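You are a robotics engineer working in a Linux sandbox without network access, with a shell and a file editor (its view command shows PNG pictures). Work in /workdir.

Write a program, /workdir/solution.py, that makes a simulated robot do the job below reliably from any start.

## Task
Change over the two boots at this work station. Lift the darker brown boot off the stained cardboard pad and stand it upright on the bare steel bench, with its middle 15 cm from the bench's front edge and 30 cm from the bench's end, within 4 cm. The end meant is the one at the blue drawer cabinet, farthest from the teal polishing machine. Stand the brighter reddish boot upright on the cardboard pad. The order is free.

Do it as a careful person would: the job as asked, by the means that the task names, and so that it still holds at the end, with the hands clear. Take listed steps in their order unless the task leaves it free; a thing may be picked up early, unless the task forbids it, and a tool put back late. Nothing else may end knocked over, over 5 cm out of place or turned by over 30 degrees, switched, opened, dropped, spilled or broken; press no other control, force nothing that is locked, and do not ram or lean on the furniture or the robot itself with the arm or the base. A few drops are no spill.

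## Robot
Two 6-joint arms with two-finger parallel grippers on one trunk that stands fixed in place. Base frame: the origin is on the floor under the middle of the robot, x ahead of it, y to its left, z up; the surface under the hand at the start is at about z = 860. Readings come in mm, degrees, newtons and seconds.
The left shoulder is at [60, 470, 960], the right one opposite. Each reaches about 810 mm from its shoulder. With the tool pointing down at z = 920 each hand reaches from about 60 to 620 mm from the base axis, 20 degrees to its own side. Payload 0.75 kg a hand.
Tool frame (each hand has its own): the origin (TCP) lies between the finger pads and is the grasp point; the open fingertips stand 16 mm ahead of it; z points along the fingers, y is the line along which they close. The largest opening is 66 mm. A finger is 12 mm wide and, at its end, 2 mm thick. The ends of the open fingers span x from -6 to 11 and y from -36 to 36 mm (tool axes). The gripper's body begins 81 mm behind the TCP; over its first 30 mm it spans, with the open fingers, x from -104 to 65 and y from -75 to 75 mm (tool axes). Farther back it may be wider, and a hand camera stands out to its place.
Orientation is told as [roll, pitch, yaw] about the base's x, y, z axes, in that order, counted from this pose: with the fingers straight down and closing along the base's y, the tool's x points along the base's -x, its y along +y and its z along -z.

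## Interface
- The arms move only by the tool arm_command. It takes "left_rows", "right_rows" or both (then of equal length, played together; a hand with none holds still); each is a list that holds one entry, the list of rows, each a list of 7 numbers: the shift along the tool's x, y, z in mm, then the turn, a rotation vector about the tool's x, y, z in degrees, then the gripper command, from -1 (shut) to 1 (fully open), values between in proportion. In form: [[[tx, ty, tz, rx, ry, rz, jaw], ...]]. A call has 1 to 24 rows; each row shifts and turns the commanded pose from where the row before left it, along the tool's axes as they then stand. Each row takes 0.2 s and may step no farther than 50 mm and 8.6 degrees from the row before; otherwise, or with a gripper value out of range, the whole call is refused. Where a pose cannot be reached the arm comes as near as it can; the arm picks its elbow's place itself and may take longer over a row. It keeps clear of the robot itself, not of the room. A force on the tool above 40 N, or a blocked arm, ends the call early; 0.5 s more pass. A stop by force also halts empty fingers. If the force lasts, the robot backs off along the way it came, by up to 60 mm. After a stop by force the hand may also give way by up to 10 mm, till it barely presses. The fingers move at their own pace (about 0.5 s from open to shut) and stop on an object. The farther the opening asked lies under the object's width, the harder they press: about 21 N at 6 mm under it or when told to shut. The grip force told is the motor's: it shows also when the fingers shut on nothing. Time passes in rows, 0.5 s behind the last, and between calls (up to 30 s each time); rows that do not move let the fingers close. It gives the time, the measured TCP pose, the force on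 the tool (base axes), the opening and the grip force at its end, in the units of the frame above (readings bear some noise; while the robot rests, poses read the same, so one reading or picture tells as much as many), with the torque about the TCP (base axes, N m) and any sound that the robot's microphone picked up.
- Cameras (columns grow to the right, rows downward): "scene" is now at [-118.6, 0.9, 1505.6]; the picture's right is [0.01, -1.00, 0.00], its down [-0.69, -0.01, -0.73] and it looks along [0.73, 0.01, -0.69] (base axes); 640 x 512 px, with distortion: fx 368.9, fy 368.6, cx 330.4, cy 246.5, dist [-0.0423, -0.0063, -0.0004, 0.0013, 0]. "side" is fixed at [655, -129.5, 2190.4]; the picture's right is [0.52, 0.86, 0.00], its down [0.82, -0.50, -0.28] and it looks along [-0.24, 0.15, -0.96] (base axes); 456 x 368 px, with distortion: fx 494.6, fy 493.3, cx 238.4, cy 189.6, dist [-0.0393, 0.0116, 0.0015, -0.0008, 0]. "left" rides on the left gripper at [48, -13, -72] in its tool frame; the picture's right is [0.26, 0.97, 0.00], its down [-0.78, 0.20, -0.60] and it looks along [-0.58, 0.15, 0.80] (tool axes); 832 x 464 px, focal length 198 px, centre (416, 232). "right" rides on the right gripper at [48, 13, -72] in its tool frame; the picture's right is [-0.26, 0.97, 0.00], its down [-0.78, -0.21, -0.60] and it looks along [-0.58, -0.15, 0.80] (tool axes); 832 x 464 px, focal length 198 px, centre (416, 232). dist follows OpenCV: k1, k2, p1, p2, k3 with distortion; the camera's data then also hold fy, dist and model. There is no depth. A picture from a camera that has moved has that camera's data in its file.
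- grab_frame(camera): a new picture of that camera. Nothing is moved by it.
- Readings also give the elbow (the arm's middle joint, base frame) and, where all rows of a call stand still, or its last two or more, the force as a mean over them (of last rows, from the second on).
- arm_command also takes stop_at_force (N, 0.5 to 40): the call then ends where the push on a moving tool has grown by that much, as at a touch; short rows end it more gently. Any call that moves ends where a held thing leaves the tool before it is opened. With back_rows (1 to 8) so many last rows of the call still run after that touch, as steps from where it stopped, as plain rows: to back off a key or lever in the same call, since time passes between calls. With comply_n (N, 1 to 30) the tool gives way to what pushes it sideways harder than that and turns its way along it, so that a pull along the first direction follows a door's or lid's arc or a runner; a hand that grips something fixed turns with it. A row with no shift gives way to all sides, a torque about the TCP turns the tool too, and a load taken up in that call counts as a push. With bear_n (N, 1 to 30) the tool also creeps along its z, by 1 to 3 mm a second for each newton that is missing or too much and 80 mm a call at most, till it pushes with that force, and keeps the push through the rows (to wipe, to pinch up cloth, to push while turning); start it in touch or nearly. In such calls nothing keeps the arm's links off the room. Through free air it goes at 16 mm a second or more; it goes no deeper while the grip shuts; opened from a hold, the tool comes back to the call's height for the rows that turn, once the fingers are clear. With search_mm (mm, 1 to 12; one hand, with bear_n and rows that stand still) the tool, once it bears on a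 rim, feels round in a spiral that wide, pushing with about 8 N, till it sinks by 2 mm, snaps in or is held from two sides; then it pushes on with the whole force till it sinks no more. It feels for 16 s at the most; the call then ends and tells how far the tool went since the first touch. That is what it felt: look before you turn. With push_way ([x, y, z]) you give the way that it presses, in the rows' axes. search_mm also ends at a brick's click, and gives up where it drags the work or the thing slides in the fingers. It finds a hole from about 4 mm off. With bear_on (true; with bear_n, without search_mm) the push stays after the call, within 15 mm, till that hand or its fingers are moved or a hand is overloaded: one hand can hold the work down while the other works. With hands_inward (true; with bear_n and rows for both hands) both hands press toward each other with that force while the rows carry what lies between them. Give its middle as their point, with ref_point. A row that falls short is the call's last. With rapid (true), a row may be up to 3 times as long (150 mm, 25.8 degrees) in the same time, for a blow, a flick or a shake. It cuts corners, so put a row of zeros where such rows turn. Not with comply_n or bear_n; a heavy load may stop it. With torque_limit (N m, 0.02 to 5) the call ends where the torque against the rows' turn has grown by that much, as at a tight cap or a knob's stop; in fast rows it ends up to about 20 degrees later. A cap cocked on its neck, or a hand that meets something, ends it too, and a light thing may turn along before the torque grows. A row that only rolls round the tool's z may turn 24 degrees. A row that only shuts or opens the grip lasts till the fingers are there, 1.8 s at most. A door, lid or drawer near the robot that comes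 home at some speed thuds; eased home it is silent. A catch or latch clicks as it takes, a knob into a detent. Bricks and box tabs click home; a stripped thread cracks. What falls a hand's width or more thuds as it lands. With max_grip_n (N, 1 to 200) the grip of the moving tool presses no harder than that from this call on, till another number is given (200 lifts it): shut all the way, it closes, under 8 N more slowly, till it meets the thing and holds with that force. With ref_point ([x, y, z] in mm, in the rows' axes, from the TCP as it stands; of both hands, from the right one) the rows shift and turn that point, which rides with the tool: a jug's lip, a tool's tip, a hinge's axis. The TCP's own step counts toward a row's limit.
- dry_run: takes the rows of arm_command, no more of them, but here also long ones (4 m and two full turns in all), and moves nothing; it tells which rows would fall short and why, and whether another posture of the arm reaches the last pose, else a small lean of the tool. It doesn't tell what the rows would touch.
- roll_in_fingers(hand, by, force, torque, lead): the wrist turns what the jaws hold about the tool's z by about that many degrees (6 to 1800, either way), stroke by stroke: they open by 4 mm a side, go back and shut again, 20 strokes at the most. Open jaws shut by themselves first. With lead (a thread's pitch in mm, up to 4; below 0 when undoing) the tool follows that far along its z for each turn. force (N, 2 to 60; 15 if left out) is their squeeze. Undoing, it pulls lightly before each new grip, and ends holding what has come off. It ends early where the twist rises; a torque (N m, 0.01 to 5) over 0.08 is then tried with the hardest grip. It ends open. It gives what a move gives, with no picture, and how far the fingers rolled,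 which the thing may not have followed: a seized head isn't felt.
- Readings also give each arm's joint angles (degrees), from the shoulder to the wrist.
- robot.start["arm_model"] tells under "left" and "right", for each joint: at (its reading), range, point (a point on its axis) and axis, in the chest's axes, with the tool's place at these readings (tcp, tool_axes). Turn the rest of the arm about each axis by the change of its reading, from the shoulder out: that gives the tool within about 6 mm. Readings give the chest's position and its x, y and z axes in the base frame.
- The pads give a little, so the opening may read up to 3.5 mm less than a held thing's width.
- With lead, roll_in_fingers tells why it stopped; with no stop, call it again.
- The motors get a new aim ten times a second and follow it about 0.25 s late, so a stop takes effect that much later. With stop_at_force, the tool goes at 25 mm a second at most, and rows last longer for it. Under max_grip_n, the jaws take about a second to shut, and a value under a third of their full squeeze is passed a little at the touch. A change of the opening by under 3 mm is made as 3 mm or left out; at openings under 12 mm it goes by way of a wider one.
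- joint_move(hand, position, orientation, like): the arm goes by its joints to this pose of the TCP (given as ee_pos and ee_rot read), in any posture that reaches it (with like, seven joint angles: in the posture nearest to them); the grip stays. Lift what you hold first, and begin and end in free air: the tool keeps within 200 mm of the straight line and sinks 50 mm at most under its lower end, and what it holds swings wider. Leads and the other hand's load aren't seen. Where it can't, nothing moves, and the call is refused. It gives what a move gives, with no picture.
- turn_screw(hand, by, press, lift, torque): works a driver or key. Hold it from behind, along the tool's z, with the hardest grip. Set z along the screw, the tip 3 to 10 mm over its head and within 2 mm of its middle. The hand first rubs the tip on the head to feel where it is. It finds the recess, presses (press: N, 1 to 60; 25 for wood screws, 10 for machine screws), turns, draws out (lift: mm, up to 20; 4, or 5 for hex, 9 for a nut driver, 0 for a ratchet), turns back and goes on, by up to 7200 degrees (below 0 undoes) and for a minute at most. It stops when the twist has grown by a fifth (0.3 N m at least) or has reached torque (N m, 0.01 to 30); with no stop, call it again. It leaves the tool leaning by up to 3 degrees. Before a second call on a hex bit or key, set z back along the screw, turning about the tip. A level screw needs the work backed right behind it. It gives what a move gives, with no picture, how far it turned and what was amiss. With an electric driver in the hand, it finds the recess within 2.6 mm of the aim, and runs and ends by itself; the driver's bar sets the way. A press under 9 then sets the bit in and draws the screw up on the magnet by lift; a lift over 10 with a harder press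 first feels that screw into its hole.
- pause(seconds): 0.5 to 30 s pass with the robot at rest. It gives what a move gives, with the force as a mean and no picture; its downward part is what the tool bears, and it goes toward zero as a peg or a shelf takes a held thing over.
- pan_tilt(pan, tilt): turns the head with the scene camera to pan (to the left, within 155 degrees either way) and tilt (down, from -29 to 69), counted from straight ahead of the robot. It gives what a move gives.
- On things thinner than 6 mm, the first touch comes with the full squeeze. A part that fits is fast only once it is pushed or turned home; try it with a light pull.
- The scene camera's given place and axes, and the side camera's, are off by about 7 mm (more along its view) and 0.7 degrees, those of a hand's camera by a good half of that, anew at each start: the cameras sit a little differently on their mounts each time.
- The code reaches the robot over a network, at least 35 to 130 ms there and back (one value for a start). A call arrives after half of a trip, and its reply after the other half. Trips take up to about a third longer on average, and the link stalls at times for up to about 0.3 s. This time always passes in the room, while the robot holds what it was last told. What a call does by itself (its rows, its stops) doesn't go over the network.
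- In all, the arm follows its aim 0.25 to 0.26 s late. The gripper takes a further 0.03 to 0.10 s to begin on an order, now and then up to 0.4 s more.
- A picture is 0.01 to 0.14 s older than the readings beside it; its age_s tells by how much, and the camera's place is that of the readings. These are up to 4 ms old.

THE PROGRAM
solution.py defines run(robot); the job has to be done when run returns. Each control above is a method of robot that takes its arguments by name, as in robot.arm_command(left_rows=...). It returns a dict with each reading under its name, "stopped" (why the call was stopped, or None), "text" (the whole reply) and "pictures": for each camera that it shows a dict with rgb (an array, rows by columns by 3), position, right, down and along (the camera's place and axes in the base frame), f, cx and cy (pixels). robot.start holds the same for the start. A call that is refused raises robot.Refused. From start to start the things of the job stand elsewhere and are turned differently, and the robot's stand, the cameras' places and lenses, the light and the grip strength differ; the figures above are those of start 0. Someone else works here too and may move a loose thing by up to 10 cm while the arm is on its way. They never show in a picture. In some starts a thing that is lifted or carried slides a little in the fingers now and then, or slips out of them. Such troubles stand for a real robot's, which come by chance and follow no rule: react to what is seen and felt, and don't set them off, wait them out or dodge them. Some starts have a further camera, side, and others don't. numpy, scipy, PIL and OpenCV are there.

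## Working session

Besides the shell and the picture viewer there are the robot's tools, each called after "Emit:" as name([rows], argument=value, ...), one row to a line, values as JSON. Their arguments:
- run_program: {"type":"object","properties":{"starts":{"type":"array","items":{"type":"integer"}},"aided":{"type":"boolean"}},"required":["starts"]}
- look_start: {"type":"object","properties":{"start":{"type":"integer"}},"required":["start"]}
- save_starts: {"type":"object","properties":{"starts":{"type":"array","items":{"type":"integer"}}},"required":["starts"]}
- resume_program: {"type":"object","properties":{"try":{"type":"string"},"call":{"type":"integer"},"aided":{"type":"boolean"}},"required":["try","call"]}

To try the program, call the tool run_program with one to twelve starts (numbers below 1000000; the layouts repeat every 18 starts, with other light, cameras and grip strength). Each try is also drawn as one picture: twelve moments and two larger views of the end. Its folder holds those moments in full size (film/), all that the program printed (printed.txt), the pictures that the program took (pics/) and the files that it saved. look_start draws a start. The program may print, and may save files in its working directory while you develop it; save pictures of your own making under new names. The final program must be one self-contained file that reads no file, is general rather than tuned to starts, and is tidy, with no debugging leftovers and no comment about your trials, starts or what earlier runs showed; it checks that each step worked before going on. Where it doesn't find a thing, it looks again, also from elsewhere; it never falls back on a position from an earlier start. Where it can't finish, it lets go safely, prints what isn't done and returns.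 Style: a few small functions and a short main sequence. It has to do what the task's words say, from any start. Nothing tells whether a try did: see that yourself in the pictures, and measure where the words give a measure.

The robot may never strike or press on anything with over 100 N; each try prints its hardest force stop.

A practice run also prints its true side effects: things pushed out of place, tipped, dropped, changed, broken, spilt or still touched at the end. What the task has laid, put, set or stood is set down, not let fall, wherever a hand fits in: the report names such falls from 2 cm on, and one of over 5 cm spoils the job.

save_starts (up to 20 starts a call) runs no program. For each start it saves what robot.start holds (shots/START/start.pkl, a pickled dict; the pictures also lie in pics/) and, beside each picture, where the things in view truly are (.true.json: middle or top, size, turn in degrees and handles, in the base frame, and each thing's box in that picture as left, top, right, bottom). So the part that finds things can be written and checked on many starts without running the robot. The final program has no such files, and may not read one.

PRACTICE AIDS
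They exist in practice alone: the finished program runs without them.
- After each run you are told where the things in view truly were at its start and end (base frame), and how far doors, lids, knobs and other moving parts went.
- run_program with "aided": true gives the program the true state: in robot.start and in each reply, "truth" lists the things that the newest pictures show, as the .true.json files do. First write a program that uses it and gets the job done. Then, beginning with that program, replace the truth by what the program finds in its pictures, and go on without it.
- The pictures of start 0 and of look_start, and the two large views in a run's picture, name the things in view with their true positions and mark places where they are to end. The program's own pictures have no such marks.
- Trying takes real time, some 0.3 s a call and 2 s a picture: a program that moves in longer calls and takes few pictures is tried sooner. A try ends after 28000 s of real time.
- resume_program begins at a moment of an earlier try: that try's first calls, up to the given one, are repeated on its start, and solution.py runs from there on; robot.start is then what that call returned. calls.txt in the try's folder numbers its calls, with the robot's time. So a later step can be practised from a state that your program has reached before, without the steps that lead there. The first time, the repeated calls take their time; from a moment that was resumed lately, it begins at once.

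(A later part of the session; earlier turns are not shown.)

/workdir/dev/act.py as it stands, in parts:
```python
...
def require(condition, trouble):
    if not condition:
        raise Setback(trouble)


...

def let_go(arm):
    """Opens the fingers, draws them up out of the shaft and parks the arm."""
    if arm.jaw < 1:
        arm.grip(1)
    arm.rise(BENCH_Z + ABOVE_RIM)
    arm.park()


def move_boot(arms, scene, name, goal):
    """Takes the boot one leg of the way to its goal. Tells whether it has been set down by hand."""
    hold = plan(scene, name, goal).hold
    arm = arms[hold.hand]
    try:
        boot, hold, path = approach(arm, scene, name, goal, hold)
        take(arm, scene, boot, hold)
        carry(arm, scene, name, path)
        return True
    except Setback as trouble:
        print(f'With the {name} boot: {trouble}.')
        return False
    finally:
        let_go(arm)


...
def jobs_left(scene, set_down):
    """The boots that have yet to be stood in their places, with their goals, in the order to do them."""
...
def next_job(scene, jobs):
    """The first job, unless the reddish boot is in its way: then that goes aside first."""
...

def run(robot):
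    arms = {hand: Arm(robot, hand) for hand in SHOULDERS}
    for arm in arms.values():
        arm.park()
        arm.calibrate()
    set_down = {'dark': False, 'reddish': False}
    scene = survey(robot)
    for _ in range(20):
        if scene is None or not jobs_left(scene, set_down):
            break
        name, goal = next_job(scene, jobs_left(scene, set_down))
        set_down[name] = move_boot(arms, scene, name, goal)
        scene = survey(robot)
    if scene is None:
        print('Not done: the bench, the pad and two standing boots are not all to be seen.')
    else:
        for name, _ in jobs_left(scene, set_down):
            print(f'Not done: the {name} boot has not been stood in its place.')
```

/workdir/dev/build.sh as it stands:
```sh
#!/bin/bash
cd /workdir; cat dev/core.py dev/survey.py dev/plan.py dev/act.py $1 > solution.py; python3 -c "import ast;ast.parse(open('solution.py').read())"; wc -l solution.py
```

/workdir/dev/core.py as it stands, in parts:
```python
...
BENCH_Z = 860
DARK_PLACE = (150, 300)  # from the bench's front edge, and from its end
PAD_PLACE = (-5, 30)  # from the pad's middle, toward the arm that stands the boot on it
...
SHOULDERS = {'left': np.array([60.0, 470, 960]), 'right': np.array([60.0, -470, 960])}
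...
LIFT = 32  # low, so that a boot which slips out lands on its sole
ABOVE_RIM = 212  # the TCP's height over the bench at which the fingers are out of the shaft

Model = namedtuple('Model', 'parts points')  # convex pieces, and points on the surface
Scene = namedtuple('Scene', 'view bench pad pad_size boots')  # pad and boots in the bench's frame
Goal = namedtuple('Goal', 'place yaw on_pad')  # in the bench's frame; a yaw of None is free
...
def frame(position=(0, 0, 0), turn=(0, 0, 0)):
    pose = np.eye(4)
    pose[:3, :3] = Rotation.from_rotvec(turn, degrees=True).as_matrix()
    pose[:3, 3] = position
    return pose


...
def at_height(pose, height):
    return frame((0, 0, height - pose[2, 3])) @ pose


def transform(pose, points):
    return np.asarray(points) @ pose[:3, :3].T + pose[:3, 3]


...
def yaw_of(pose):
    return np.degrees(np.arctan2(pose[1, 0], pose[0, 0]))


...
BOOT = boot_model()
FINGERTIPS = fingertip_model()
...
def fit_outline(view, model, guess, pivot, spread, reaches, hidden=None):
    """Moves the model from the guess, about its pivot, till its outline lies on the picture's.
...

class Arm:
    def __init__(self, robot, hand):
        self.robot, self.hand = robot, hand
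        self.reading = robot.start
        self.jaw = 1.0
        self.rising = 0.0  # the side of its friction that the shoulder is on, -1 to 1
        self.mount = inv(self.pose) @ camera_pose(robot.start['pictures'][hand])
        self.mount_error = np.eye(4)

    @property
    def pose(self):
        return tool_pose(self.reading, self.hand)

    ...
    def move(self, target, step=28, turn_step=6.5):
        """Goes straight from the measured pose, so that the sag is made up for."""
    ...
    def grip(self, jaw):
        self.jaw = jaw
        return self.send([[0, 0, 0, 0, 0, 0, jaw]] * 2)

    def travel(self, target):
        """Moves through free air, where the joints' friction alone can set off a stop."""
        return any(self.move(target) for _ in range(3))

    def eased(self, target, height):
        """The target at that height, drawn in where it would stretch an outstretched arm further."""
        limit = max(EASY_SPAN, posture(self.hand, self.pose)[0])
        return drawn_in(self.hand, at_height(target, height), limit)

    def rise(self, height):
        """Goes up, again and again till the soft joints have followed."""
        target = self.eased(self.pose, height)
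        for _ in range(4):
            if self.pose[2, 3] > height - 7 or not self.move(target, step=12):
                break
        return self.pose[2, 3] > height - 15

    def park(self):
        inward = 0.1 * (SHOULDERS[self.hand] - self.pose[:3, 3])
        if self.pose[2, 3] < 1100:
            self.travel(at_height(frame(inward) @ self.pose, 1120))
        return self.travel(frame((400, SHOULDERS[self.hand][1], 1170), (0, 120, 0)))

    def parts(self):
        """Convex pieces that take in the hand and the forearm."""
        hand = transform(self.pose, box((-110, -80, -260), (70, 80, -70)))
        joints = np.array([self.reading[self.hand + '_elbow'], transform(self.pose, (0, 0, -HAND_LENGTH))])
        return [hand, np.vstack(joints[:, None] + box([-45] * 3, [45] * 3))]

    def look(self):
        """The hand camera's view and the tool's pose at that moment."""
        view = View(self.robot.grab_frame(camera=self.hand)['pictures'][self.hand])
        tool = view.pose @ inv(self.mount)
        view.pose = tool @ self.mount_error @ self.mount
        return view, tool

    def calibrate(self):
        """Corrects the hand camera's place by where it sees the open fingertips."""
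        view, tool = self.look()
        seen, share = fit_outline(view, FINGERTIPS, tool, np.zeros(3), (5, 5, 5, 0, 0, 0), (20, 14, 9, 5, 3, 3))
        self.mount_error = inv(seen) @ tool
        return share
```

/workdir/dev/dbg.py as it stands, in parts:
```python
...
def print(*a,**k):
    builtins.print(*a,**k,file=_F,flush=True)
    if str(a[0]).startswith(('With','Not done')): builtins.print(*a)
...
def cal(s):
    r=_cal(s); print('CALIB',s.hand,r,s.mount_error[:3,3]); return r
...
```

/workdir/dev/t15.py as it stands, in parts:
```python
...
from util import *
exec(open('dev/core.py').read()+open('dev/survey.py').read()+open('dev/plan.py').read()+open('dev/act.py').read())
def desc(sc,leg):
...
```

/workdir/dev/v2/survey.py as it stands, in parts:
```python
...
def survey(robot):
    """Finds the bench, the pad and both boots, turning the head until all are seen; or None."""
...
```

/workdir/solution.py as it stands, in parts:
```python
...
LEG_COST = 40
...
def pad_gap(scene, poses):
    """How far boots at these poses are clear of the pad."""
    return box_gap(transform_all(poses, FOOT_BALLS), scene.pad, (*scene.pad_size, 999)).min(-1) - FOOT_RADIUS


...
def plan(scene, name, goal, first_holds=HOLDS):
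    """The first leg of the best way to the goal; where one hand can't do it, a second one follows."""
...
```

```bash
cd /workdir && grep -v '^    see\|^  plan' runs/020_start58/log.txt | cut -c1-230 | head -120; ls runs/020_start58; cat runs/020_start58/printed.txt
```

```text
CALIB left 1.0 [-7.3 -2.4  8.7]
CALIB right 1.0 [-4.4  0.3  6.3]
SURVEY t9 bench (345,-449,860 y-1) pad (294,683,0 y90) [452.  228.1] {'dark': '(283,630,0 y92)', 'reddish': '(55,680,0 y96)'} | true dark(629,179,962 y90 t0 f864) redd(406,232,959 y97 t0 f860) stai(640,230,862 y90 t0 f860)
MOVE reddish Goal(place=(np.float64(89.89320918594609), np.float64(813.0976637335403)), yaw=90, on_pad=False)
    take t27 [ 409.8  220.6 1027.5] err [ 2.8 -0.2  8.1] [-1.  -0.8  0.2] span 458 w 66.1 redd(406,232,959 y97 t0 f860)
    take t28 [ 409.7  222.4 1020.9] err [ 2.7  0.8 -0.2] [-0.  -0.1  0.5] span 458 w 66.1 redd(406,232,959 y97 t0 f860)
    take t29 [ 406.7  222.  1018.3] err [-0.3 -0.1 -2.7] [0.4 0.2 0.2] span 456 w 66.1 redd(406,232,959 y97 t0 f860)
    grip -1 w 6.5 F 33 [ 406.5  222.  1017.2] redd(406,231,959 y93 t0 f860)
    carry t31 [ 404.8  222.4 1039.8] err [-1.7  0.4 -9.4] [ 1.   1.  -0.2] span 471 w 6.5 redd(404,232,981 y93 t1 f881)
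    carry t32 [ 405.   220.8 1049.3] err [-1.5 -1.2  0.1] [-0.2  0.2 -0.2] span 473 w 6.5 redd(405,229,990 y93 t1 f890)
    carry t34 [ 447.6  260.9 1054.1] err [ 2.  -0.4  4.9] [-0.9 -0.3  0.3] span 467 w 6.5 redd(448,269,994 y83 t1 f893)
    carry t35 [ 446.4  300.3 1049.1] err [ 0.3 -1.  -0.1] [-0.3  0.1  0.1] span 447 w 6.5 redd(446,309,989 y83 t1 f889)
    carry t36 [ 447.   342.9 1050.5] err [0.4 1.6 1.3] [-0.2 -0.1 -0.4] span 430 w 6.5 redd(447,351,991 y83 t1 f890)
    bared 0.013 dark(629,179,962 y90 t0 f864) redd(447,351,991 y83 t1 f890)
    carry t37 [ 442.   353.6 1049. ] err [ 0.6 -1.1 -0.2] [-0.2  0.2  0.1] span 424 w 6.5 redd(442,362,989 y83 t1 f888)
    bared 0.014 dark(629,179,962 y90 t0 f864) redd(442,362,989 y83 t1 f888)
    carry t38 [ 441.4  355.2 1049. ] err [-0.   0.5 -0.2] [-0.3  0.1  0.2] span 423 w 6.5 redd(441,363,989 y83 t1 f888)
    carry t40 [ 441.4  355.  1018.3] err [-0.   0.3 11.1] [-0.3 -1.2 -0.1] span 399 w 6.5 redd(441,364,959 y82 t0 f860)
    grip 1 w 65.4 F 0 [ 441.1  354.7 1018.5] redd(442,363,959 y82 t0 f860)
    let_go t44 [ 440.5  356.9 1062.6] err [-0.6  2.2 -9.4] [ 0.7  0.2 -0.3] span 427 w 65.4 redd(442,363,959 y82 t0 f860)
    let_go t44 [ 441.   355.5 1073.5] err [-0.1  0.8  1.5] [0.1 0.1 0.3] span 434 w 65.4 redd(442,363,959 y82 t0 f860)
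    let_go t46 [ 403.2  368.4 1118.3] err [ 0.3  1.4 -1.7] [-0.1 -0.3 -0. ] span 438 w 65.4 redd(442,363,959 y82 t0 f860)
SURVEY t49 bench (345,-449,860 y-1) pad (295,683,0 y90) [452.3 227.3] {'dark': '(285,630,0 y91)', 'reddish': '(91,811,0 y81)'} | true dark(629,179,962 y90 t0 f864) redd(442,363,959 y82 t0 f860) stai(640,230,862 y90 t0 f860)
MOVE dark Goal(place=(150, 300), yaw=None, on_pad=False)
    take t64 [ 627.2  168.7 1042. ] err [-0.4  1.6  9.4] [-0.7 -0.8 -0.1] span 551 w 65.4 dark(629,179,962 y90 t0 f864)
    take t65 [ 629.4  169.2 1032.9] err [ 0.4 -0.1  1.7] [-0.3 -0.2 -0.2] span 551 w 65.4 dark(629,179,962 y90 t0 f864)
    grip -1 w 11.8 F 33 [ 629.7  169.  1033.7] dark(631,179,962 y79 t0 f864)
    carry t68 [ 629.2  170.  1056.9] err [-0.5  1.  -8.8] [ 0.9  1.1 -0.1] span 562 w 12.2 dark(631,180,962 y81 t0 f864)
   !! STOPPED stopped in row 1 (left hand): the held thing left the tool; the commanded pose is now the measured one
    carry t69 [ 629.3  169.2 1057.5] err [-0.4  0.2 -8.2] [ 0.6  1.  -0.1] span 563 w 0.0 dark(631,180,962 y81 t0 f864)
With the dark boot: it slipped in the fingers.
    grip 1 w 65.7 F 0 [ 629.2  169.3 1057.2] dark(631,180,962 y81 t0 f864)
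    let_go t71 [ 629.1  170.9 1069.7] err [-0.1  1.6 -2.3] [ 0.4 -0.1  0.2] span 567 w 65.7 dark(631,180,962 y81 t0 f864)
    let_go t73 [ 576.1  197.6 1118.8] err [ 3.9 -3.2 -1.2] [-0.1  0.2 -0.2] span 538 w 65.7 dark(631,180,962 y81 t0 f864)
SURVEY t77 bench (345,-449,860 y-1) pad (293,687,0 y90) [451.6 228.2] {'dark': '(288,631,0 y83)', 'reddish': '(91,811,0 y81)'} | true dark(631,180,962 y81 t0 f864) redd(442,363,959 y82 t0 f860) stai(639,234,862 y90 t0 f860)
MOVE dark Goal(place=(150, 300), yaw=None, on_pad=False)
    take t92 [ 632.2  166.  1032.2] err [ 0.1 -1.3  4.2] [-0.3 -0.2  0. ] span 565 w 65.7 dark(631,180,962 y81 t0 f864)
    take t93 [ 633.9  169.8 1027.4] err [ 1.2  0.  -0.9] [ 0.1  0.3 -0.1] span 565 w 65.7 dark(631,180,962 y81 t0 f864)
    grip -1 w 11.4 F 33 [ 634.2  170.  1027.6] dark(632,181,962 y74 t0 f864)
    carry t96 [ 632.6  170.6 1046.7] err [ -1.6   0.6 -12.9] [0.4 1.2 0.3] span 575 w 11.4 dark(630,182,982 y75 t1 f882)
    carry t97 [ 634.8  169.3 1061.4] err [ 0.6 -0.7  1.8] [-0.4  0.   0.4] span 579 w 11.4 dark(633,180,996 y75 t1 f896)
    carry t99 [ 594.7  132.1 1050.4] err [ 2.8  1.6 -9.2] [0.7 0.7 0.3] span 557 w 11.4 dark(594,144,984 y65 t1 f885)
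    carry t99 [ 593.3  132.4 1052.3] err [-1.4  0.3 -7.3] [ 0.3  0.3 -0.2] span 558 w 11.4 dark(593,145,986 y64 t1 f886)
    carry t100 [ 593.9  131.8 1064.6] err [-0.8 -0.3  5. ] [-0.1 -0.3 -0.1] span 561 w 11.4 dark(594,144,999 y65 t0 f899)
    carry t102 [ 552.3   88.8 1061.1] err [ 0.9 -2.2  1.5] [ 0.1 -0.5 -0.1] span 554 w 11.4 dark(553,100,995 y64 t1 f896)
    carry t103 [ 528.6   53.6 1059.4] err [-0.5  2.  -0.2] [ 0.3 -0.1  0.6] span 553 w 11.0 dark(531,65,993 y55 t0 f895)
    carry t105 [ 500.1   14.4 1058.4] err [-3.7 -0.7 -1.2] [ 0.6 -0.  -0.6] span 548 w 11.0 dark(506,26,991 y34 t1 f892)
    carry t107 [ 477.8  -34.8 1068.3] err [0.1 2.1 8.7] [-0.7 -0.9 -0.4] span 577 w 11.0 dark(489,-28,999 y4 t0 f900)
    carry t108 [ 479.6  -35.4 1060.7] err [1.9 1.5 1.1] [ 0.1 -0.1 -0. ] span 579 w 11.0 dark(490,-28,992 y5 t1 f890)
    carry t110 [ 483.   -41.6 1030.3] err [ 2.2 -1.6 12.7] [-0.7 -1.2 -0.1] span 569 w 11.0 dark(494,-35,962 y5 t0 f862)
    grip 1 w 66.1 F 0 [ 482.3  -42.2 1030.9] dark(495,-39,960 y4 t2 f859)
    let_go t113 [ 477.5  -37.2 1057.1] err [  0.8  -0.6 -14.9] [0.9 1.2 0.2] span 577 w 66.1 dark(495,-39,960 y4 t2 f859)
    let_go t114 [ 476.3  -36.  1073.3] err [-0.4  0.6  1.3] [-0.1  0.2  0.2] span 578 w 66.1 dark(495,-39,960 y4 t2 f859)
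    let_go t116 [ 431.    12.4 1126.8] err [-3.7 -2.2  6.8] [-0.9 -0.7 -0.2] span 543 w 66.1 dark(495,-39,960 y4 t2 f859)
SURVEY t120 bench (345,-449,860 y-1) pad (297,688,0 y90) [449.4 228.4] {'dark': '(147,412,0 y6)', 'reddish': '(91,811,0 y81)'} | true dark(495,-39,960 y4 t2 f859) redd(442,363,959 y82 t0 f860) stai(642,235,862 y90 t0 f860)
MOVE dark Goal(place=(150, 300), yaw=None, on_pad=False)
    bared 0.754 dark(499,-119,960 y7 t2 f859) redd(442,363,959 y82 t0 f860)
With the dark boot: a boot has been moved.
    let_go t133 [ 443.6  -85.9 1119.5] err [ 2.4  4.1 -0.5] [ 0.4 -0.9 -0.7] span 549 w 66.1 dark(499,-119,960 y7 t2 f859)
SURVEY t137 bench (344,-448,860 y-1) pad (279,616,0 y95) [449.5 228.6] {'dark': '(150,333,0 y9)', 'reddish': '(89,810,0 y81)'} | true dark(499,-119,960 y7 t2 f859) redd(442,363,959 y82 t0 f860) stai(625,164,862 y94 t0 f860)
MOVE reddish Goal(place=array([274.1, 646. ]), yaw=np.float64(94.81407499313354), on_pad=True)
    take t151 [ 439.7  347.3 1039.9] err [ 2.8 -2.5 11.5] [-0.8 -1.1  0. ] span 340 w 66.1 redd(442,363,959 y82 t0 f860)
    take t152 [ 439.6  352.  1025.9] err [ 0.9  0.5 -0.5] [-0.1 -0.1 -0.3] span 333 w 66.1 redd(442,363,959 y82 t0 f860)
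    grip -1 w 11.0 F 33 [ 440.2  352.4 1026. ] redd(442,363,959 y72 t0 f860)
    carry t155 [ 436.8  354.2 1044.1] err [ -3.4   1.8 -13.9] [0.9 1.6 0. ] span 348 w 10.6 redd(438,364,976 y74 t1 f876)
    carry t156 [ 439.7  352.  1057.8] err [-0.5 -0.4 -0.2] [-0.   0.1 -0.3] span 354 w 10.6 redd(443,361,990 y73 t2 f887)
    carry t157 [ 472.2  314.1 1060. ] err [-2.1 -1.4  2. ] [ 0.1  0.1 -0.2] span 382 w 10.3 redd(477,322,990 y54 t2 f888)
    carry t159 [ 514.6  297.9 1059.2] err [2.2 2.2 1.2] [-0.1 -0.2  0. ] span 417 w 10.3 redd(519,305,990 y54 t2 f887)
    carry t160 [ 554.7  253.3 1056.8] err [ 1.9  0.4 -1.2] [-0.1  0.1  0.3] span 466 w 10.3 redd(558,261,989 y64 t2 f885)
    carry t162 [ 595.2  206.8 1058.2] err [-0.2 -2.   0.2] [ 0.2  0.3 -0.1] span 541 w 10.3 redd(597,215,992 y84 t3 f889)
    carry t164 [ 612.5  189.3 1057.9] err [ 0.7 -1.9 -0.1] [ 0.1 -0.1 -0.2] span 579 w 10.3 redd(613,198,992 y94 t3 f888)
    carry t164 [ 612.6  189.3 1058.7] err [ 0.  -1.3  0.7] [ 0.  -0.1  0. ] span 580 w 10.3 redd(613,198,993 y95 t3 f889)
    carry t166 [ 619.9  181.7 1031.7] err [-1.9 -1.7 15.7] [-0.3 -0.8 -0.7] span 575 w 10.3 redd(621,190,966 y94 t3 f863)
    grip 1 w 66.1 F 0 [ 620.   181.5 1031.8] redd(626,188,962 y93 t0 f864)
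    let_go t170 [ 612.6  192.3 1055.3] err [  4.1   1.8 -16.7] [0.1 0.4 0.9] span 576 w 66.1 redd(626,188,962 y93 t0 f864)
    let_go t171 [ 608.7  192.6 1073. ] err [0.2 2.1 1. ] [0.3 0.1 0.5] span 579 w 66.1 redd(626,188,962 y93 t0 f864)
    let_go t172 [ 554.   221.1 1128.4] err [0.2 0.8 8.4] [-0.7 -0.8 -0.4] span 550 w 66.1 redd(626,188,962 y93 t0 f864)
SURVEY t176 bench (345,-449,860 y-1) pad (283,615,0 y93) [450.2 228.6] {'dark': '(150,333,0 y8)', 'reddish': '(282,639,0 y93)'} | true dark(499,-119,960 y7 t2 f859) redd(626,188,962 y93 t0 f864) stai(629,163,862 y94 t0 f860)
MOVE dark Goal(place=(150, 300), yaw=None, on_pad=False)
    take t192 [ 490.1 -114.9 1027.6] err [ 1.  -0.4  4.4] [ 0.1 -0.9 -0.4] span 539 w 66.1 dark(499,-119,960 y7 t2 f859)
    take t193 [ 487.1 -113.1 1026.1] err [0.1 1.2 3.8] [ 0.5 -0.4  0.1] span 538 w 66.1 dark(499,-119,960 y7 t2 f859)
    take t194 [ 485.3 -114.8 1023.4] err [-1.8 -0.5 -2.7] [-0.   0.3  0.3] span 538 w 66.1 dark(499,-119,960 y7 t2 f859)
    grip -1 w 5.7 F 33 [ 485.7 -115.  1023.6] dark(495,-120,960 y7 t2 f859)
    carry t197 [ 485.3 -115.4 1044. ] err [ -0.4  -0.4 -11.6] [-0.8  0.8  0.1] span 551 w 5.7 dark(494,-121,981 y7 t2 f880)
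    carry t197 [ 486.3 -114.6 1050.8] err [ 0.6  0.4 -4.8] [-0.5  0.5 -0.2] span 554 w 5.7 dark(495,-120,987 y7 t2 f886)
    carry t199 [ 486.9 -141.7 1056.1] err [1.8 1.4 0.5] [ 0.3 -0.2  0.4] span 527 w 5.7 dark(496,-150,991 y-13 t1 f891)
    carry t200 [ 485.8 -142.3 1056.2] err [0.7 0.8 0.6] [-0.  -0.2 -0.3] span 527 w 5.7 dark(495,-152,991 y-14 t1 f891)
    carry t202 [ 483.3 -143.6 1025.2] err [-1.8 -0.5 11.6] [ 0.5 -0.6 -0.2] span 506 w 5.7 dark(493,-152,960 y-14 t2 f860)
    grip 1 w 65.7 F 0 [ 482.4 -142.5 1025.7] dark(493,-149,958 y-14 t0 f860)
    let_go t205 [ 482.  -143.6 1065.8] err [-0.4 -1.1 -6.2] [-0.5  0.2  0.2] span 527 w 65.7 dark(493,-149,958 y-14 t0 f860)
    let_go t206 [ 442.6 -173.9 1126.1] err [2.8 2.3 6.1] [ 0.8 -0.9 -0.2] span 519 w 65.7 dark(493,-149,958 y-14 t0 f860)
SURVEY t210 bench (345,-449,860 y-1) pad (284,615,0 y93) [450.7 228. ] {'dark': '(142,302,0 y-11)', 'reddish': '(282,639,0 y93)'} | true dark(493,-149,958 y-14 t0 f860) redd(626,188,962 y93 t0 f864) stai(629,163,862 y94 t0 f860)
END t210 dark(493,-149,958 y-14 t0 f860) redd(626,188,962 y93 t0 f864) stai(629,163,862 y94 t0 f860)
calls.txt
film
film.png
log.pkl
log.txt
pics
printed.txt
solution.py
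With the dark boot: it slipped in the fingers.
With the dark boot: a boot has been moved.
```

```bash
cd /workdir && cat > dev/t26.py <<'EOF'
import glob,re
import numpy as np
ws=[];stops=0;n=0;zs=[];cal=[]
for f in sorted(glob.glob('runs/01[5-9]_*/log.txt')+glob.glob('runs/020_*/log.txt')):
    L=open(f).read().split('\n')
    for i,l in enumerate(L):
        if l.startswith('CALIB'): cal.append(float(l.split()[2]))
        if l.startswith('    grip 1 '):
            n+=1; ws.append(float(l.split()[3]))
            if 'STOPPED' in L[i-1]: print(f,'grip stop',L[i-1][:150])
        if 'STOPPED' in l and (L[i+1].startswith('    let_go') or L[i+1].startswith('SURVEY') or L[i+1].startswith('CALIB')):
            print(f,l[:140],'|',L[i+1][:110])
print(n,min(ws),min(cal),len(cal))
EOF
python3 dev/t26.py; grep -h "STOPPED" runs/01[5-9]_*/log.txt runs/020_*/log.txt | sed 's/[0-9.]\+/N/g' | sort | uniq -c | sort -rn | cut -c1-260
```

```text
210 64.8 0.8412698412698413 72
     25    !! STOPPED stopped in row N (left hand): the held thing left the tool; the commanded pose is now the measured one
     25    !! STOPPED stopped in row N (left hand): the force on the tool passed its limit at N N (the readings are from after the stop); the commanded pose is now the measured one
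      6    !! STOPPED stopped in row N (right hand): the held thing left the tool; the commanded pose is now the measured one
      1    !! STOPPED stopped in row N (right hand): the force on the tool passed its limit at N N (the readings are from after the stop); the commanded pose is now the measured one
```

```bash
cd /workdir && mkdir -p dev/v3 && cp dev/{core,survey,plan,act,dbg}.py dev/v3/ && python3 - <<'EOF'
import re
p='dev/core.py'; s=open(p).read()

old=s[s.index("    def travel(self, target):"):s.index("    def eased(self")]
new='''    def travel(self, target):
        return retried(lambda: self.move(target))

'''
s=s.replace(old,new)

s=s.replace('''class Arm:
    def __init__''','''def retried(step):
    """Whether the step works within three tries: the joints' friction alone can set off a stop."""
    return any(step() for _ in range(3))


class Arm:
    def __init__''')

old=s[s.index("    def park(self):"):s.index("    def parts(self):")]
new='''    def park(self):
        """Goes up and then aside, out of the scene camera's view of the work."""
        up = at_height(frame(0.1 * (SHOULDERS[self.hand] - self.pose[:3, 3])) @ self.pose, BENCH_Z + 260)
        aside = frame((400, SHOULDERS[self.hand][1], BENCH_Z + 310), (0, 120, 0))
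        return (self.pose[2, 3] > BENCH_Z + 240 or self.travel(up)) and self.travel(aside)

'''
s=s.replace(old,new)

old=s[s.index("    def calibrate(self):"):]
new='''    def calibrate(self):
        """Corrects the hand camera's place by where it sees the open fingertips; tells whether it does."""
        for _ in range(3):
            view, tool = self.look()
            seen, share = fit_outline(view, FINGERTIPS, tool, np.zeros(3), (5, 5, 5, 0, 0, 0), (20, 14, 9, 5, 3, 3))
            if share > 0.5:
                self.mount_error = inv(seen) @ tool
                return True
            self.travel(self.pose @ frame(turn=(0, 15, 0)))
        return False
'''
s=s.replace(old,new)
open(p,'w').write(s)

p='dev/act.py'; s=open(p).read()
old=s[s.index("def let_go(arm):"):s.index("def move_boot(")]
new='''def let_go(arm):
    """Opens the fingers, draws them up out of the shaft and parks the arm."""
    require(retried(lambda: arm.grip(1) and arm.opening > 60), f'the {arm.hand} hand does not open')
    require(retried(lambda: arm.rise(BENCH_Z + ABOVE_RIM)) and arm.park(), f'the {arm.hand} hand does not come clear')


'''
s=s.replace(old,new)
old=s[s.index("def run(robot):"):]
new='''def run(robot):
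    arms = {hand: Arm(robot, hand) for hand in SHOULDERS}
    set_down = {'dark': False, 'reddish': False}
    jobs = dict.fromkeys(set_down)
    try:
        for arm in arms.values():
            let_go(arm)
            arm.calibrate()
        for legs in count():
            scene = survey(robot)
            require(scene is not None, 'the bench, the pad and two standing boots are not all to be seen')
            jobs = jobs_left(scene, set_down)
            if not jobs:
                return
            require(legs < MAX_LEGS, 'too many setbacks')
            name, goal = next_job(scene, jobs)
            set_down[name] = move_boot(arms, scene, name, goal)
    except Setback as trouble:
        print(f'Not done: placing the {" and the ".join(jobs)} boot; {trouble}.')
'''
s=s.replace(old,new)
open(p,'w').write(s)
EOF
sed -n '/the job$/,$p' dev/act.py; tail -c 300 dev/core.py | cat -A | tail -4; head -c 200 dev/survey.py | cat -A | head -5
```

```text
# ---------------------------------------------------------------- the job

def jobs_left(scene, set_down):
    """The boots that have yet to be stood in their places, with their goals, in the order to do them."""
    dark, reddish = scene.boots['dark'], scene.boots['reddish']
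    jobs = []
    if norm(dark[:2, 3] - DARK_PLACE) > 22 or pad_gap(scene, dark) < 0 or not set_down['dark']:
        jobs.append(('dark', Goal(DARK_PLACE, None, False)))
    sole = transform(inv(scene.pad) @ reddish, BOOT.parts[0])[:, :2]
    if np.any(abs(sole) > scene.pad_size - 12) or not set_down['reddish']:
        jobs.append(('reddish', Goal(scene.pad[:2, 3] + PAD_PLACE, yaw_of(scene.pad), True)))
    return jobs


def next_job(scene, jobs):
    """The first job, unless the reddish boot is in its way: then that goes aside first."""
    name, goal = jobs[-1 if norm(scene.boots['dark'][:2, 3] - DARK_PLACE) < 50 else 0]
    aside = Goal((scene.pad[0, 3] - scene.pad_size[1] - 90, scene.pad[1, 3] + 130), 90, False)
    if name == 'dark' and norm(scene.boots['reddish'][:2, 3] - aside.place) > 40:
        alone = scene._replace(boots={name: scene.boots[name]})
        if plan(scene, name, goal).cost > plan(alone, name, goal).cost + 1.5 * LEG_COST:
            return 'reddish', aside
    return name, goal


def run(robot):
    arms = {hand: Arm(robot, hand) for hand in SHOULDERS}
    set_down = {'dark': False, 'reddish': False}
    jobs = dict.fromkeys(set_down)
    try:
        for arm in arms.values():
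            let_go(arm)
            arm.calibrate()
        for legs in count():
            scene = survey(robot)
            require(scene is not None, 'the bench, the pad and two standing boots are not all to be seen')
            jobs = jobs_left(scene, set_down)
            if not jobs:
                return
            require(legs < MAX_LEGS, 'too many setbacks')
            name, goal = next_job(scene, jobs)
            set_down[name] = move_boot(arms, scene, name, goal)
    except Setback as trouble:
        print(f'Not done: placing the {" and the ".join(jobs)} boot; {trouble}.')
                self.mount_error = inv(seen) @ tool$
                return True$
            self.travel(self.pose @ frame(turn=(0, 15, 0)))$
        return False$
$
$
# ---------------------------------------------------------------- the survey$
$
def top_view(view, xs, ys):$
```

```bash
cd /workdir && python3 - <<'EOF'
p='dev/core.py'; s=open(p).read()
old=s[s.index("    def calibrate(self):"):]
new='''    def calibrate(self):
        """Corrects the hand camera's given place by where it sees the open fingertips."""
        for _ in range(3):
            view, tool = self.look()
            seen, share = fit_outline(view, FINGERTIPS, tool, np.zeros(3), (5, 5, 5, 0, 0, 0), (20, 14, 9, 5, 3, 3))
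            if share > 0.5:
                self.mount_error = inv(seen) @ tool
                return
            self.travel(self.pose @ frame(turn=(0, 15, 0)))
'''
s=s.replace(old,new)
s=s.replace("ABOVE_RIM = 212  # the TCP's height over the bench at which the fingers are out of the shaft\n",
"ABOVE_RIM = 212  # the TCP's height over the bench at which the fingers are out of the shaft\nMAX_LEGS = 24\n")
open(p,'w').write(s)

p='dev/act.py'; s=open(p).read()
old=s[s.index("def jobs_left("):]
new='''def jobs_left(scene, set_down):
    """The goals of the boots that have yet to be stood in their places."""
    dark, reddish = scene.boots['dark'], scene.boots['reddish']
    jobs = {}
    if norm(dark[:2, 3] - DARK_PLACE) > 22 or pad_gap(scene, dark) < 0 or not set_down['dark']:
        jobs['dark'] = Goal(DARK_PLACE, None, False)
    sole = transform(inv(scene.pad) @ reddish, BOOT.parts[0])[:, :2]
    if np.any(abs(sole) > scene.pad_size - 12) or not set_down['reddish']:
        jobs['reddish'] = Goal(scene.pad[:2, 3] + PAD_PLACE, yaw_of(scene.pad), True)
    return jobs


def next_job(scene, jobs):
    """The dark boot comes first till it is near its place; the reddish one goes aside if it is in the way."""
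    if 'reddish' in jobs and norm(scene.boots['dark'][:2, 3] - DARK_PLACE) < 50:
        return 'reddish', jobs['reddish']
    aside = Goal((scene.pad[0, 3] - scene.pad_size[1] - 90, scene.pad[1, 3] + 130), 90, False)
    if norm(scene.boots['reddish'][:2, 3] - aside.place) > 40:
        alone = scene._replace(boots={'dark': scene.boots['dark']})
        if plan(scene, 'dark', jobs['dark']).cost > plan(alone, 'dark', jobs['dark']).cost + 1.5 * LEG_COST:
            return 'reddish', aside
    return 'dark', jobs['dark']


def run(robot):
    arms = {hand: Arm(robot, hand) for hand in SHOULDERS}
    jobs = dict.fromkeys(('dark', 'reddish'))
    set_down = dict.fromkeys(jobs, False)
    try:
        for arm in arms.values():
            let_go(arm)
            arm.calibrate()
        for legs in range(MAX_LEGS + 1):
            scene = survey(robot)
            require(scene is not None, 'the bench, the pad and two standing boots are not all to be seen')
            jobs = jobs_left(scene, set_down)
            if not jobs:
                return
            require(legs < MAX_LEGS, 'there were too many setbacks')
            name, goal = next_job(scene, jobs)
            set_down[name] = move_boot(arms, scene, name, goal)
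    except Setback as trouble:
        print(f'Not done: standing the {" and the ".join(jobs)} boot in place, as {trouble}.')
'''
s=s.replace(old,new)
open(p,'w').write(s)
EOF
dev/build.sh; awk 'length>120{print FILENAME": "FNR": "length}' solution.py; python3 -m pyflakes solution.py 2>&1 | head; python3 - <<'EOF'
import ast,re
s=open('/workdir/solution.py').read()
t=ast.parse(s)
names=set()
for n in ast.walk(t):
    if isinstance(n,(ast.FunctionDef,ast.ClassDef)): names.add(n.name)
    if isinstance(n,ast.Name) and isinstance(n.ctx,ast.Store): names.add(n.id)
print([n for n in names if len(re.findall(r'\b'+n+r'\b',s))<2])
EOF
```

```text
772 solution.py
python3.13: No module named pyflakes
['run']
```

Emit:
run_program(starts=[100,101,102,103,104,105,106,107,108,109,110,111])

```text
start 100: the program ran to its end; ended at 168 s after 143 calls; force stops 0; side effects: none; picture: runs/021_start100/film.png
truly, at the start (base frame, mm): dark right boot middle [579.0, 179.0, 962.0], turned 90.0 degrees; reddish left boot middle [396.0, 249.0, 959.0], turned 88.0 degrees; stained cardboard pad middle [590.0, 230.0, 862.0], turned 90.0 degrees
truly, at the end (base frame, mm): dark right boot middle [447.0, -152.0, 958.0], turned 20.0 degrees; finishing bench top top [642.0, 750.0, 860.0], turned -90.0 degrees; reddish left boot middle [584.0, 260.0, 962.0], turned 91.0 degrees; stained cardboard pad middle [592.0, 233.0, 862.0], turned 90.0 degrees
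With the dark boot: it slipped in the fingers.

start 101: the program ran to its end; ended at 232 s after 200 calls; force stops 1, the hardest at 40 N; side effects: none; picture: runs/021_start101/film.png
truly, at the start (base frame, mm): dark right boot middle [579.0, 129.0, 962.0], turned 90.0 degrees; reddish left boot middle [415.0, 240.0, 959.0], turned 91.0 degrees; stained cardboard pad middle [590.0, 180.0, 862.0], turned 90.0 degrees
truly, at the end (base frame, mm): dark right boot middle [444.0, -200.0, 958.0], turned -49.0 degrees; finishing bench top top [642.0, 700.0, 860.0], turned -90.0 degrees; reddish left boot middle [588.0, 211.0, 962.0], turned 85.0 degrees; stained cardboard pad middle [594.0, 189.0, 862.0], turned 89.0 degrees
With the dark boot: it slipped in the fingers.
With the dark boot: it slipped in the fingers.
With the dark boot: it slipped in the fingers.

start 102: the program ran to its end; ended at 208 s after 181 calls; force stops 2, the hardest at 40 N; side effects: none; picture: runs/021_start102/film.png
truly, at the start (base frame, mm): dark right boot middle [579.0, 179.0, 962.0], turned 90.0 degrees; reddish left boot middle [389.0, 264.0, 959.0], turned 76.0 degrees; stained cardboard pad middle [590.0, 230.0, 862.0], turned 90.0 degrees
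truly, at the end (base frame, mm): dark right boot middle [450.0, -150.0, 958.0], turned -35.0 degrees; finishing bench top top [642.0, 750.0, 860.0], turned -90.0 degrees; reddish left boot middle [604.0, 255.0, 962.0], turned 89.0 degrees; stained cardboard pad middle [599.0, 230.0, 862.0], turned 91.0 degrees
With the dark boot: it slipped in the fingers.
With the reddish boot: it slipped in the fingers.

start 103: the program ran to its end; ended at 185 s after 167 calls; force stops 0; side effects: none; picture: runs/021_start103/film.png
truly, at the start (base frame, mm): dark right boot middle [579.0, 129.0, 962.0], turned 90.0 degrees; reddish left boot middle [375.0, 225.0, 959.0], turned 102.0 degrees; stained cardboard pad middle [590.0, 180.0, 862.0], turned 90.0 degrees
truly, at the end (base frame, mm): dark right boot middle [458.0, -210.0, 958.0], turned 69.0 degrees; finishing bench top top [642.0, 700.0, 860.0], turned -90.0 degrees; reddish left boot middle [595.0, 209.0, 962.0], turned 96.0 degrees; stained cardboard pad middle [589.0, 183.0, 862.0], turned 90.0 degrees
With the reddish boot: a boot has been moved.

start 104: the program ran to its end; ended at 170 s after 160 calls; force stops 0; side effects: none; picture: runs/021_start104/film.png
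truly, at the start (base frame, mm): dark right boot middle [579.0, 129.0, 962.0], turned 90.0 degrees; reddish left boot middle [389.0, 197.0, 959.0], turned 80.0 degrees; stained cardboard pad middle [590.0, 180.0, 862.0], turned 90.0 degrees
truly, at the end (base frame, mm): dark right boot middle [449.0, -212.0, 958.0], turned 86.0 degrees; reddish left boot middle [593.0, 213.0, 962.0], turned 89.0 degrees; stained cardboard pad middle [591.0, 184.0, 862.0], turned 90.0 degrees

start 105: the program ran to its end; ended at 140 s after 127 calls; force stops 0; side effects: none; picture: runs/021_start105/film.png
truly, at the start (base frame, mm): dark right boot middle [579.0, 129.0, 962.0], turned 90.0 degrees; reddish left boot middle [374.0, 220.0, 959.0], turned 99.0 degrees; stained cardboard pad middle [590.0, 180.0, 862.0], turned 90.0 degrees; detector switch middle [433.0, 990.0, 925.0], turned to 0.0 degrees (shut 0.0, open 90.0); tack tin middle [410.0, 1150.0, 885.0], turned 90.0 degrees
truly, at the end (base frame, mm): dark right boot middle [450.0, -202.0, 958.0], turned 16.0 degrees; reddish left boot middle [598.0, 203.0, 962.0], turned 87.0 degrees; stained cardboard pad middle [595.0, 182.0, 862.0], turned 90.0 degrees
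truly, parts that move: detector switch turns from 0 (shut) to 90 (open) degrees: 0 at the start, 0 to 0 on the way, 0 at the end

start 106: the program ran to its end; ended at 137 s after 122 calls; force stops 0; side effects: none; picture: runs/021_start106/film.png
truly, at the start (base frame, mm): dark right boot middle [579.0, 179.0, 962.0], turned 90.0 degrees; reddish left boot middle [364.0, 239.0, 959.0], turned 82.0 degrees; stained cardboard pad middle [590.0, 230.0, 862.0], turned 90.0 degrees
truly, at the end (base frame, mm): dark right boot middle [461.0, -147.0, 958.0], turned -39.0 degrees; finishing bench top top [642.0, 750.0, 860.0], turned -90.0 degrees; reddish left boot middle [586.0, 260.0, 962.0], turned 93.0 degrees; stained cardboard pad middle [590.0, 234.0, 862.0], turned 90.0 degrees

start 107: the program ran to its end; ended at 217 s after 194 calls; force stops 0; side effects: none; picture: runs/021_start107/film.png
truly, at the start (base frame, mm): dark right boot middle [579.0, 129.0, 962.0], turned 90.0 degrees; reddish left boot middle [412.0, 191.0, 959.0], turned 91.0 degrees; stained cardboard pad middle [590.0, 180.0, 862.0], turned 90.0 degrees
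truly, at the end (base frame, mm): dark right boot middle [443.0, -203.0, 958.0], turned -21.0 degrees; reddish left boot middle [599.0, 201.0, 962.0], turned 81.0 degrees; stained cardboard pad middle [593.0, 180.0, 862.0], turned 90.0 degrees
With the reddish boot: it slipped in the fingers.
With the dark boot: it slipped in the fingers.

start 108: the program ran to its end; ended at 197 s after 176 calls; force stops 0; side effects: none; picture: runs/021_start108/film.png
truly, at the start (base frame, mm): dark right boot middle [579.0, 179.0, 962.0], turned 90.0 degrees; reddish left boot middle [348.0, 249.0, 959.0], turned -91.0 degrees; stained cardboard pad middle [590.0, 230.0, 862.0], turned 90.0 degrees
truly, at the end (base frame, mm): dark right boot middle [447.0, -155.0, 958.0], turned 16.0 degrees; reddish left boot middle [593.0, 267.0, 962.0], turned -83.0 degrees; stained cardboard pad middle [596.0, 228.0, 862.0], turned 90.0 degrees
With the dark boot: it slipped in the fingers.
With the dark boot: it slipped in the fingers.
With the dark boot: it slipped in the fingers.

start 109: the program ran to its end; ended at 170 s after 165 calls; force stops 0; side effects: none; picture: runs/021_start109/film.png
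truly, at the start (base frame, mm): dark right boot middle [629.0, 179.0, 962.0], turned 90.0 degrees; finishing bench top top [692.0, 750.0, 860.0], turned -90.0 degrees; reddish left boot middle [405.0, 247.0, 959.0], turned 90.0 degrees; stained cardboard pad middle [640.0, 230.0, 862.0], turned 90.0 degrees
truly, at the end (base frame, mm): dark right boot middle [491.0, -164.0, 958.0], turned -2.0 degrees; reddish left boot middle [647.0, 253.0, 962.0], turned 85.0 degrees; stained cardboard pad middle [641.0, 232.0, 862.0], turned 90.0 degrees

start 110: the program ran to its end; ended at 165 s after 163 calls; force stops 1, the hardest at 40 N; side effects: none; picture: runs/021_start110/film.png
truly, at the start (base frame, mm): dark right boot middle [579.0, 129.0, 962.0], turned 90.0 degrees; reddish left boot middle [384.0, 253.0, 959.0], turned 102.0 degrees; stained cardboard pad middle [590.0, 180.0, 862.0], turned 90.0 degrees
truly, at the end (base frame, mm): dark right boot middle [451.0, -201.0, 958.0], turned 108.0 degrees; reddish left boot middle [592.0, 209.0, 962.0], turned 88.0 degrees; stained cardboard pad middle [589.0, 182.0, 862.0], turned 90.0 degrees

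start 111: the program ran to its end; ended at 171 s after 151 calls; force stops 0; side effects: none; picture: runs/021_start111/film.png
truly, at the start (base frame, mm): dark right boot middle [579.0, 129.0, 962.0], turned 90.0 degrees; reddish left boot middle [373.0, 189.0, 959.0], turned 94.0 degrees; stained cardboard pad middle [590.0, 180.0, 862.0], turned 90.0 degrees
truly, at the end (base frame, mm): dark right boot middle [453.0, -198.0, 958.0], turned 45.0 degrees; reddish left boot middle [591.0, 212.0, 962.0], turned 82.0 degrees; stained cardboard pad middle [590.0, 184.0, 862.0], turned 90.0 degrees
```

View /workdir/runs/021_start102/film.png

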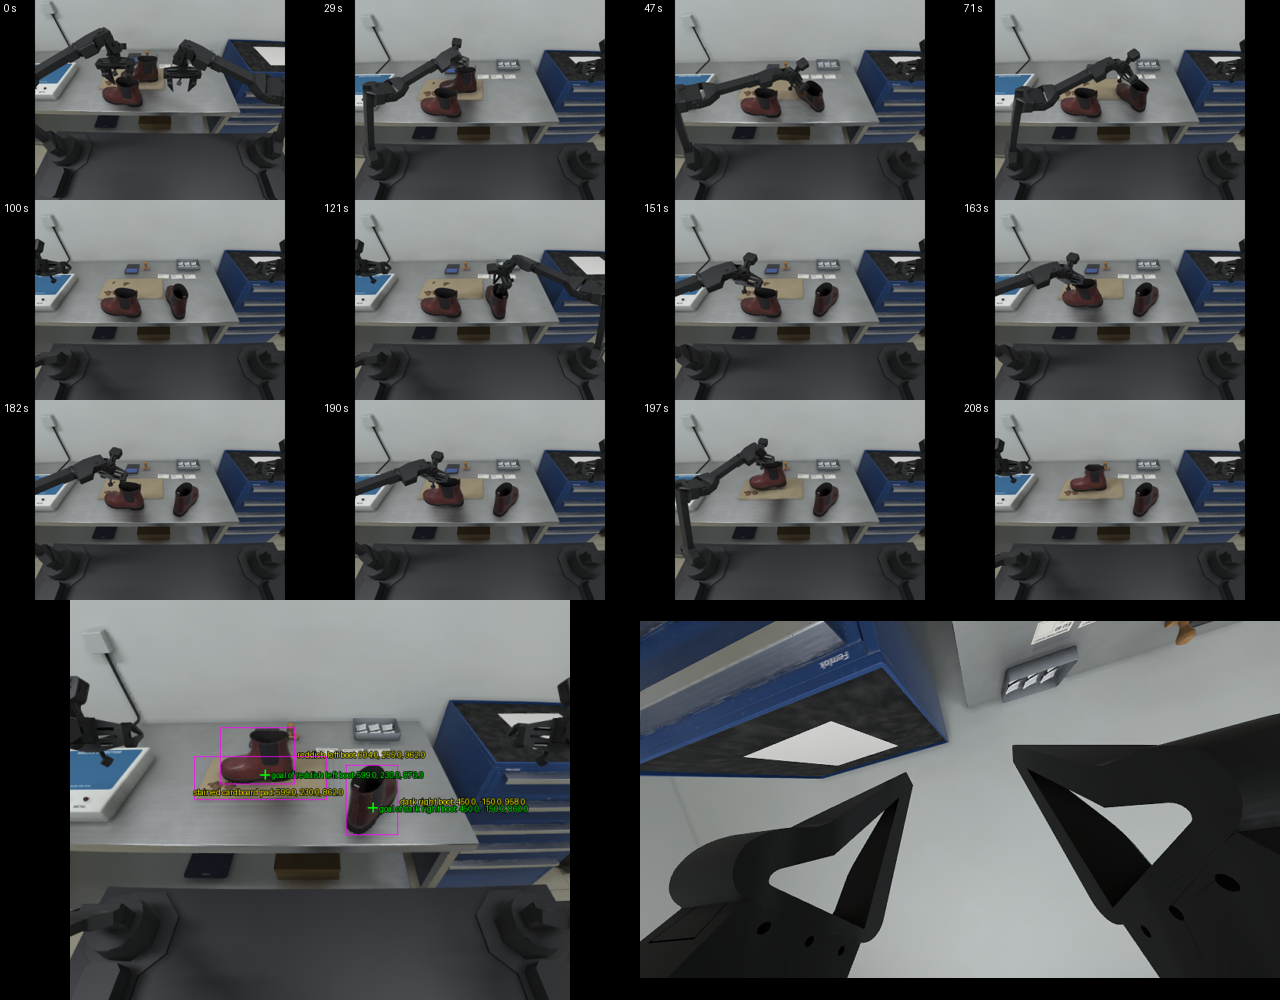

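```bash
cd /workdir && ls runs/021_start102 runs/021_start102/film && grep -n -i "stop\|force" runs/021_start102/calls.txt | head -20; sed -n 1,12p runs/021_start102/calls.txt | cut -c1-200
```

```text
runs/021_start102:
calls.txt
film
film.png
pics
printed.txt
solution.py

runs/021_start102/film:
00_0s.png
01_29s.png
02_47s.png
03_71s.png
04_100s.png
05_121s.png
06_151s.png
07_163s.png
08_182s.png
09_190s.png
10_197s.png
11_208s.png
1 1.0 s arm_command
2 3.8 s arm_command
3 3.9 s grab_frame
4 4.9 s arm_command
5 6.1 s arm_command
6 9.7 s arm_command
7 9.8 s grab_frame
8 11.0 s pan_tilt
9 11.1 s grab_frame
10 21.1 s arm_command
11 21.1 s grab_frame
12 21.2 s grab_frame
```

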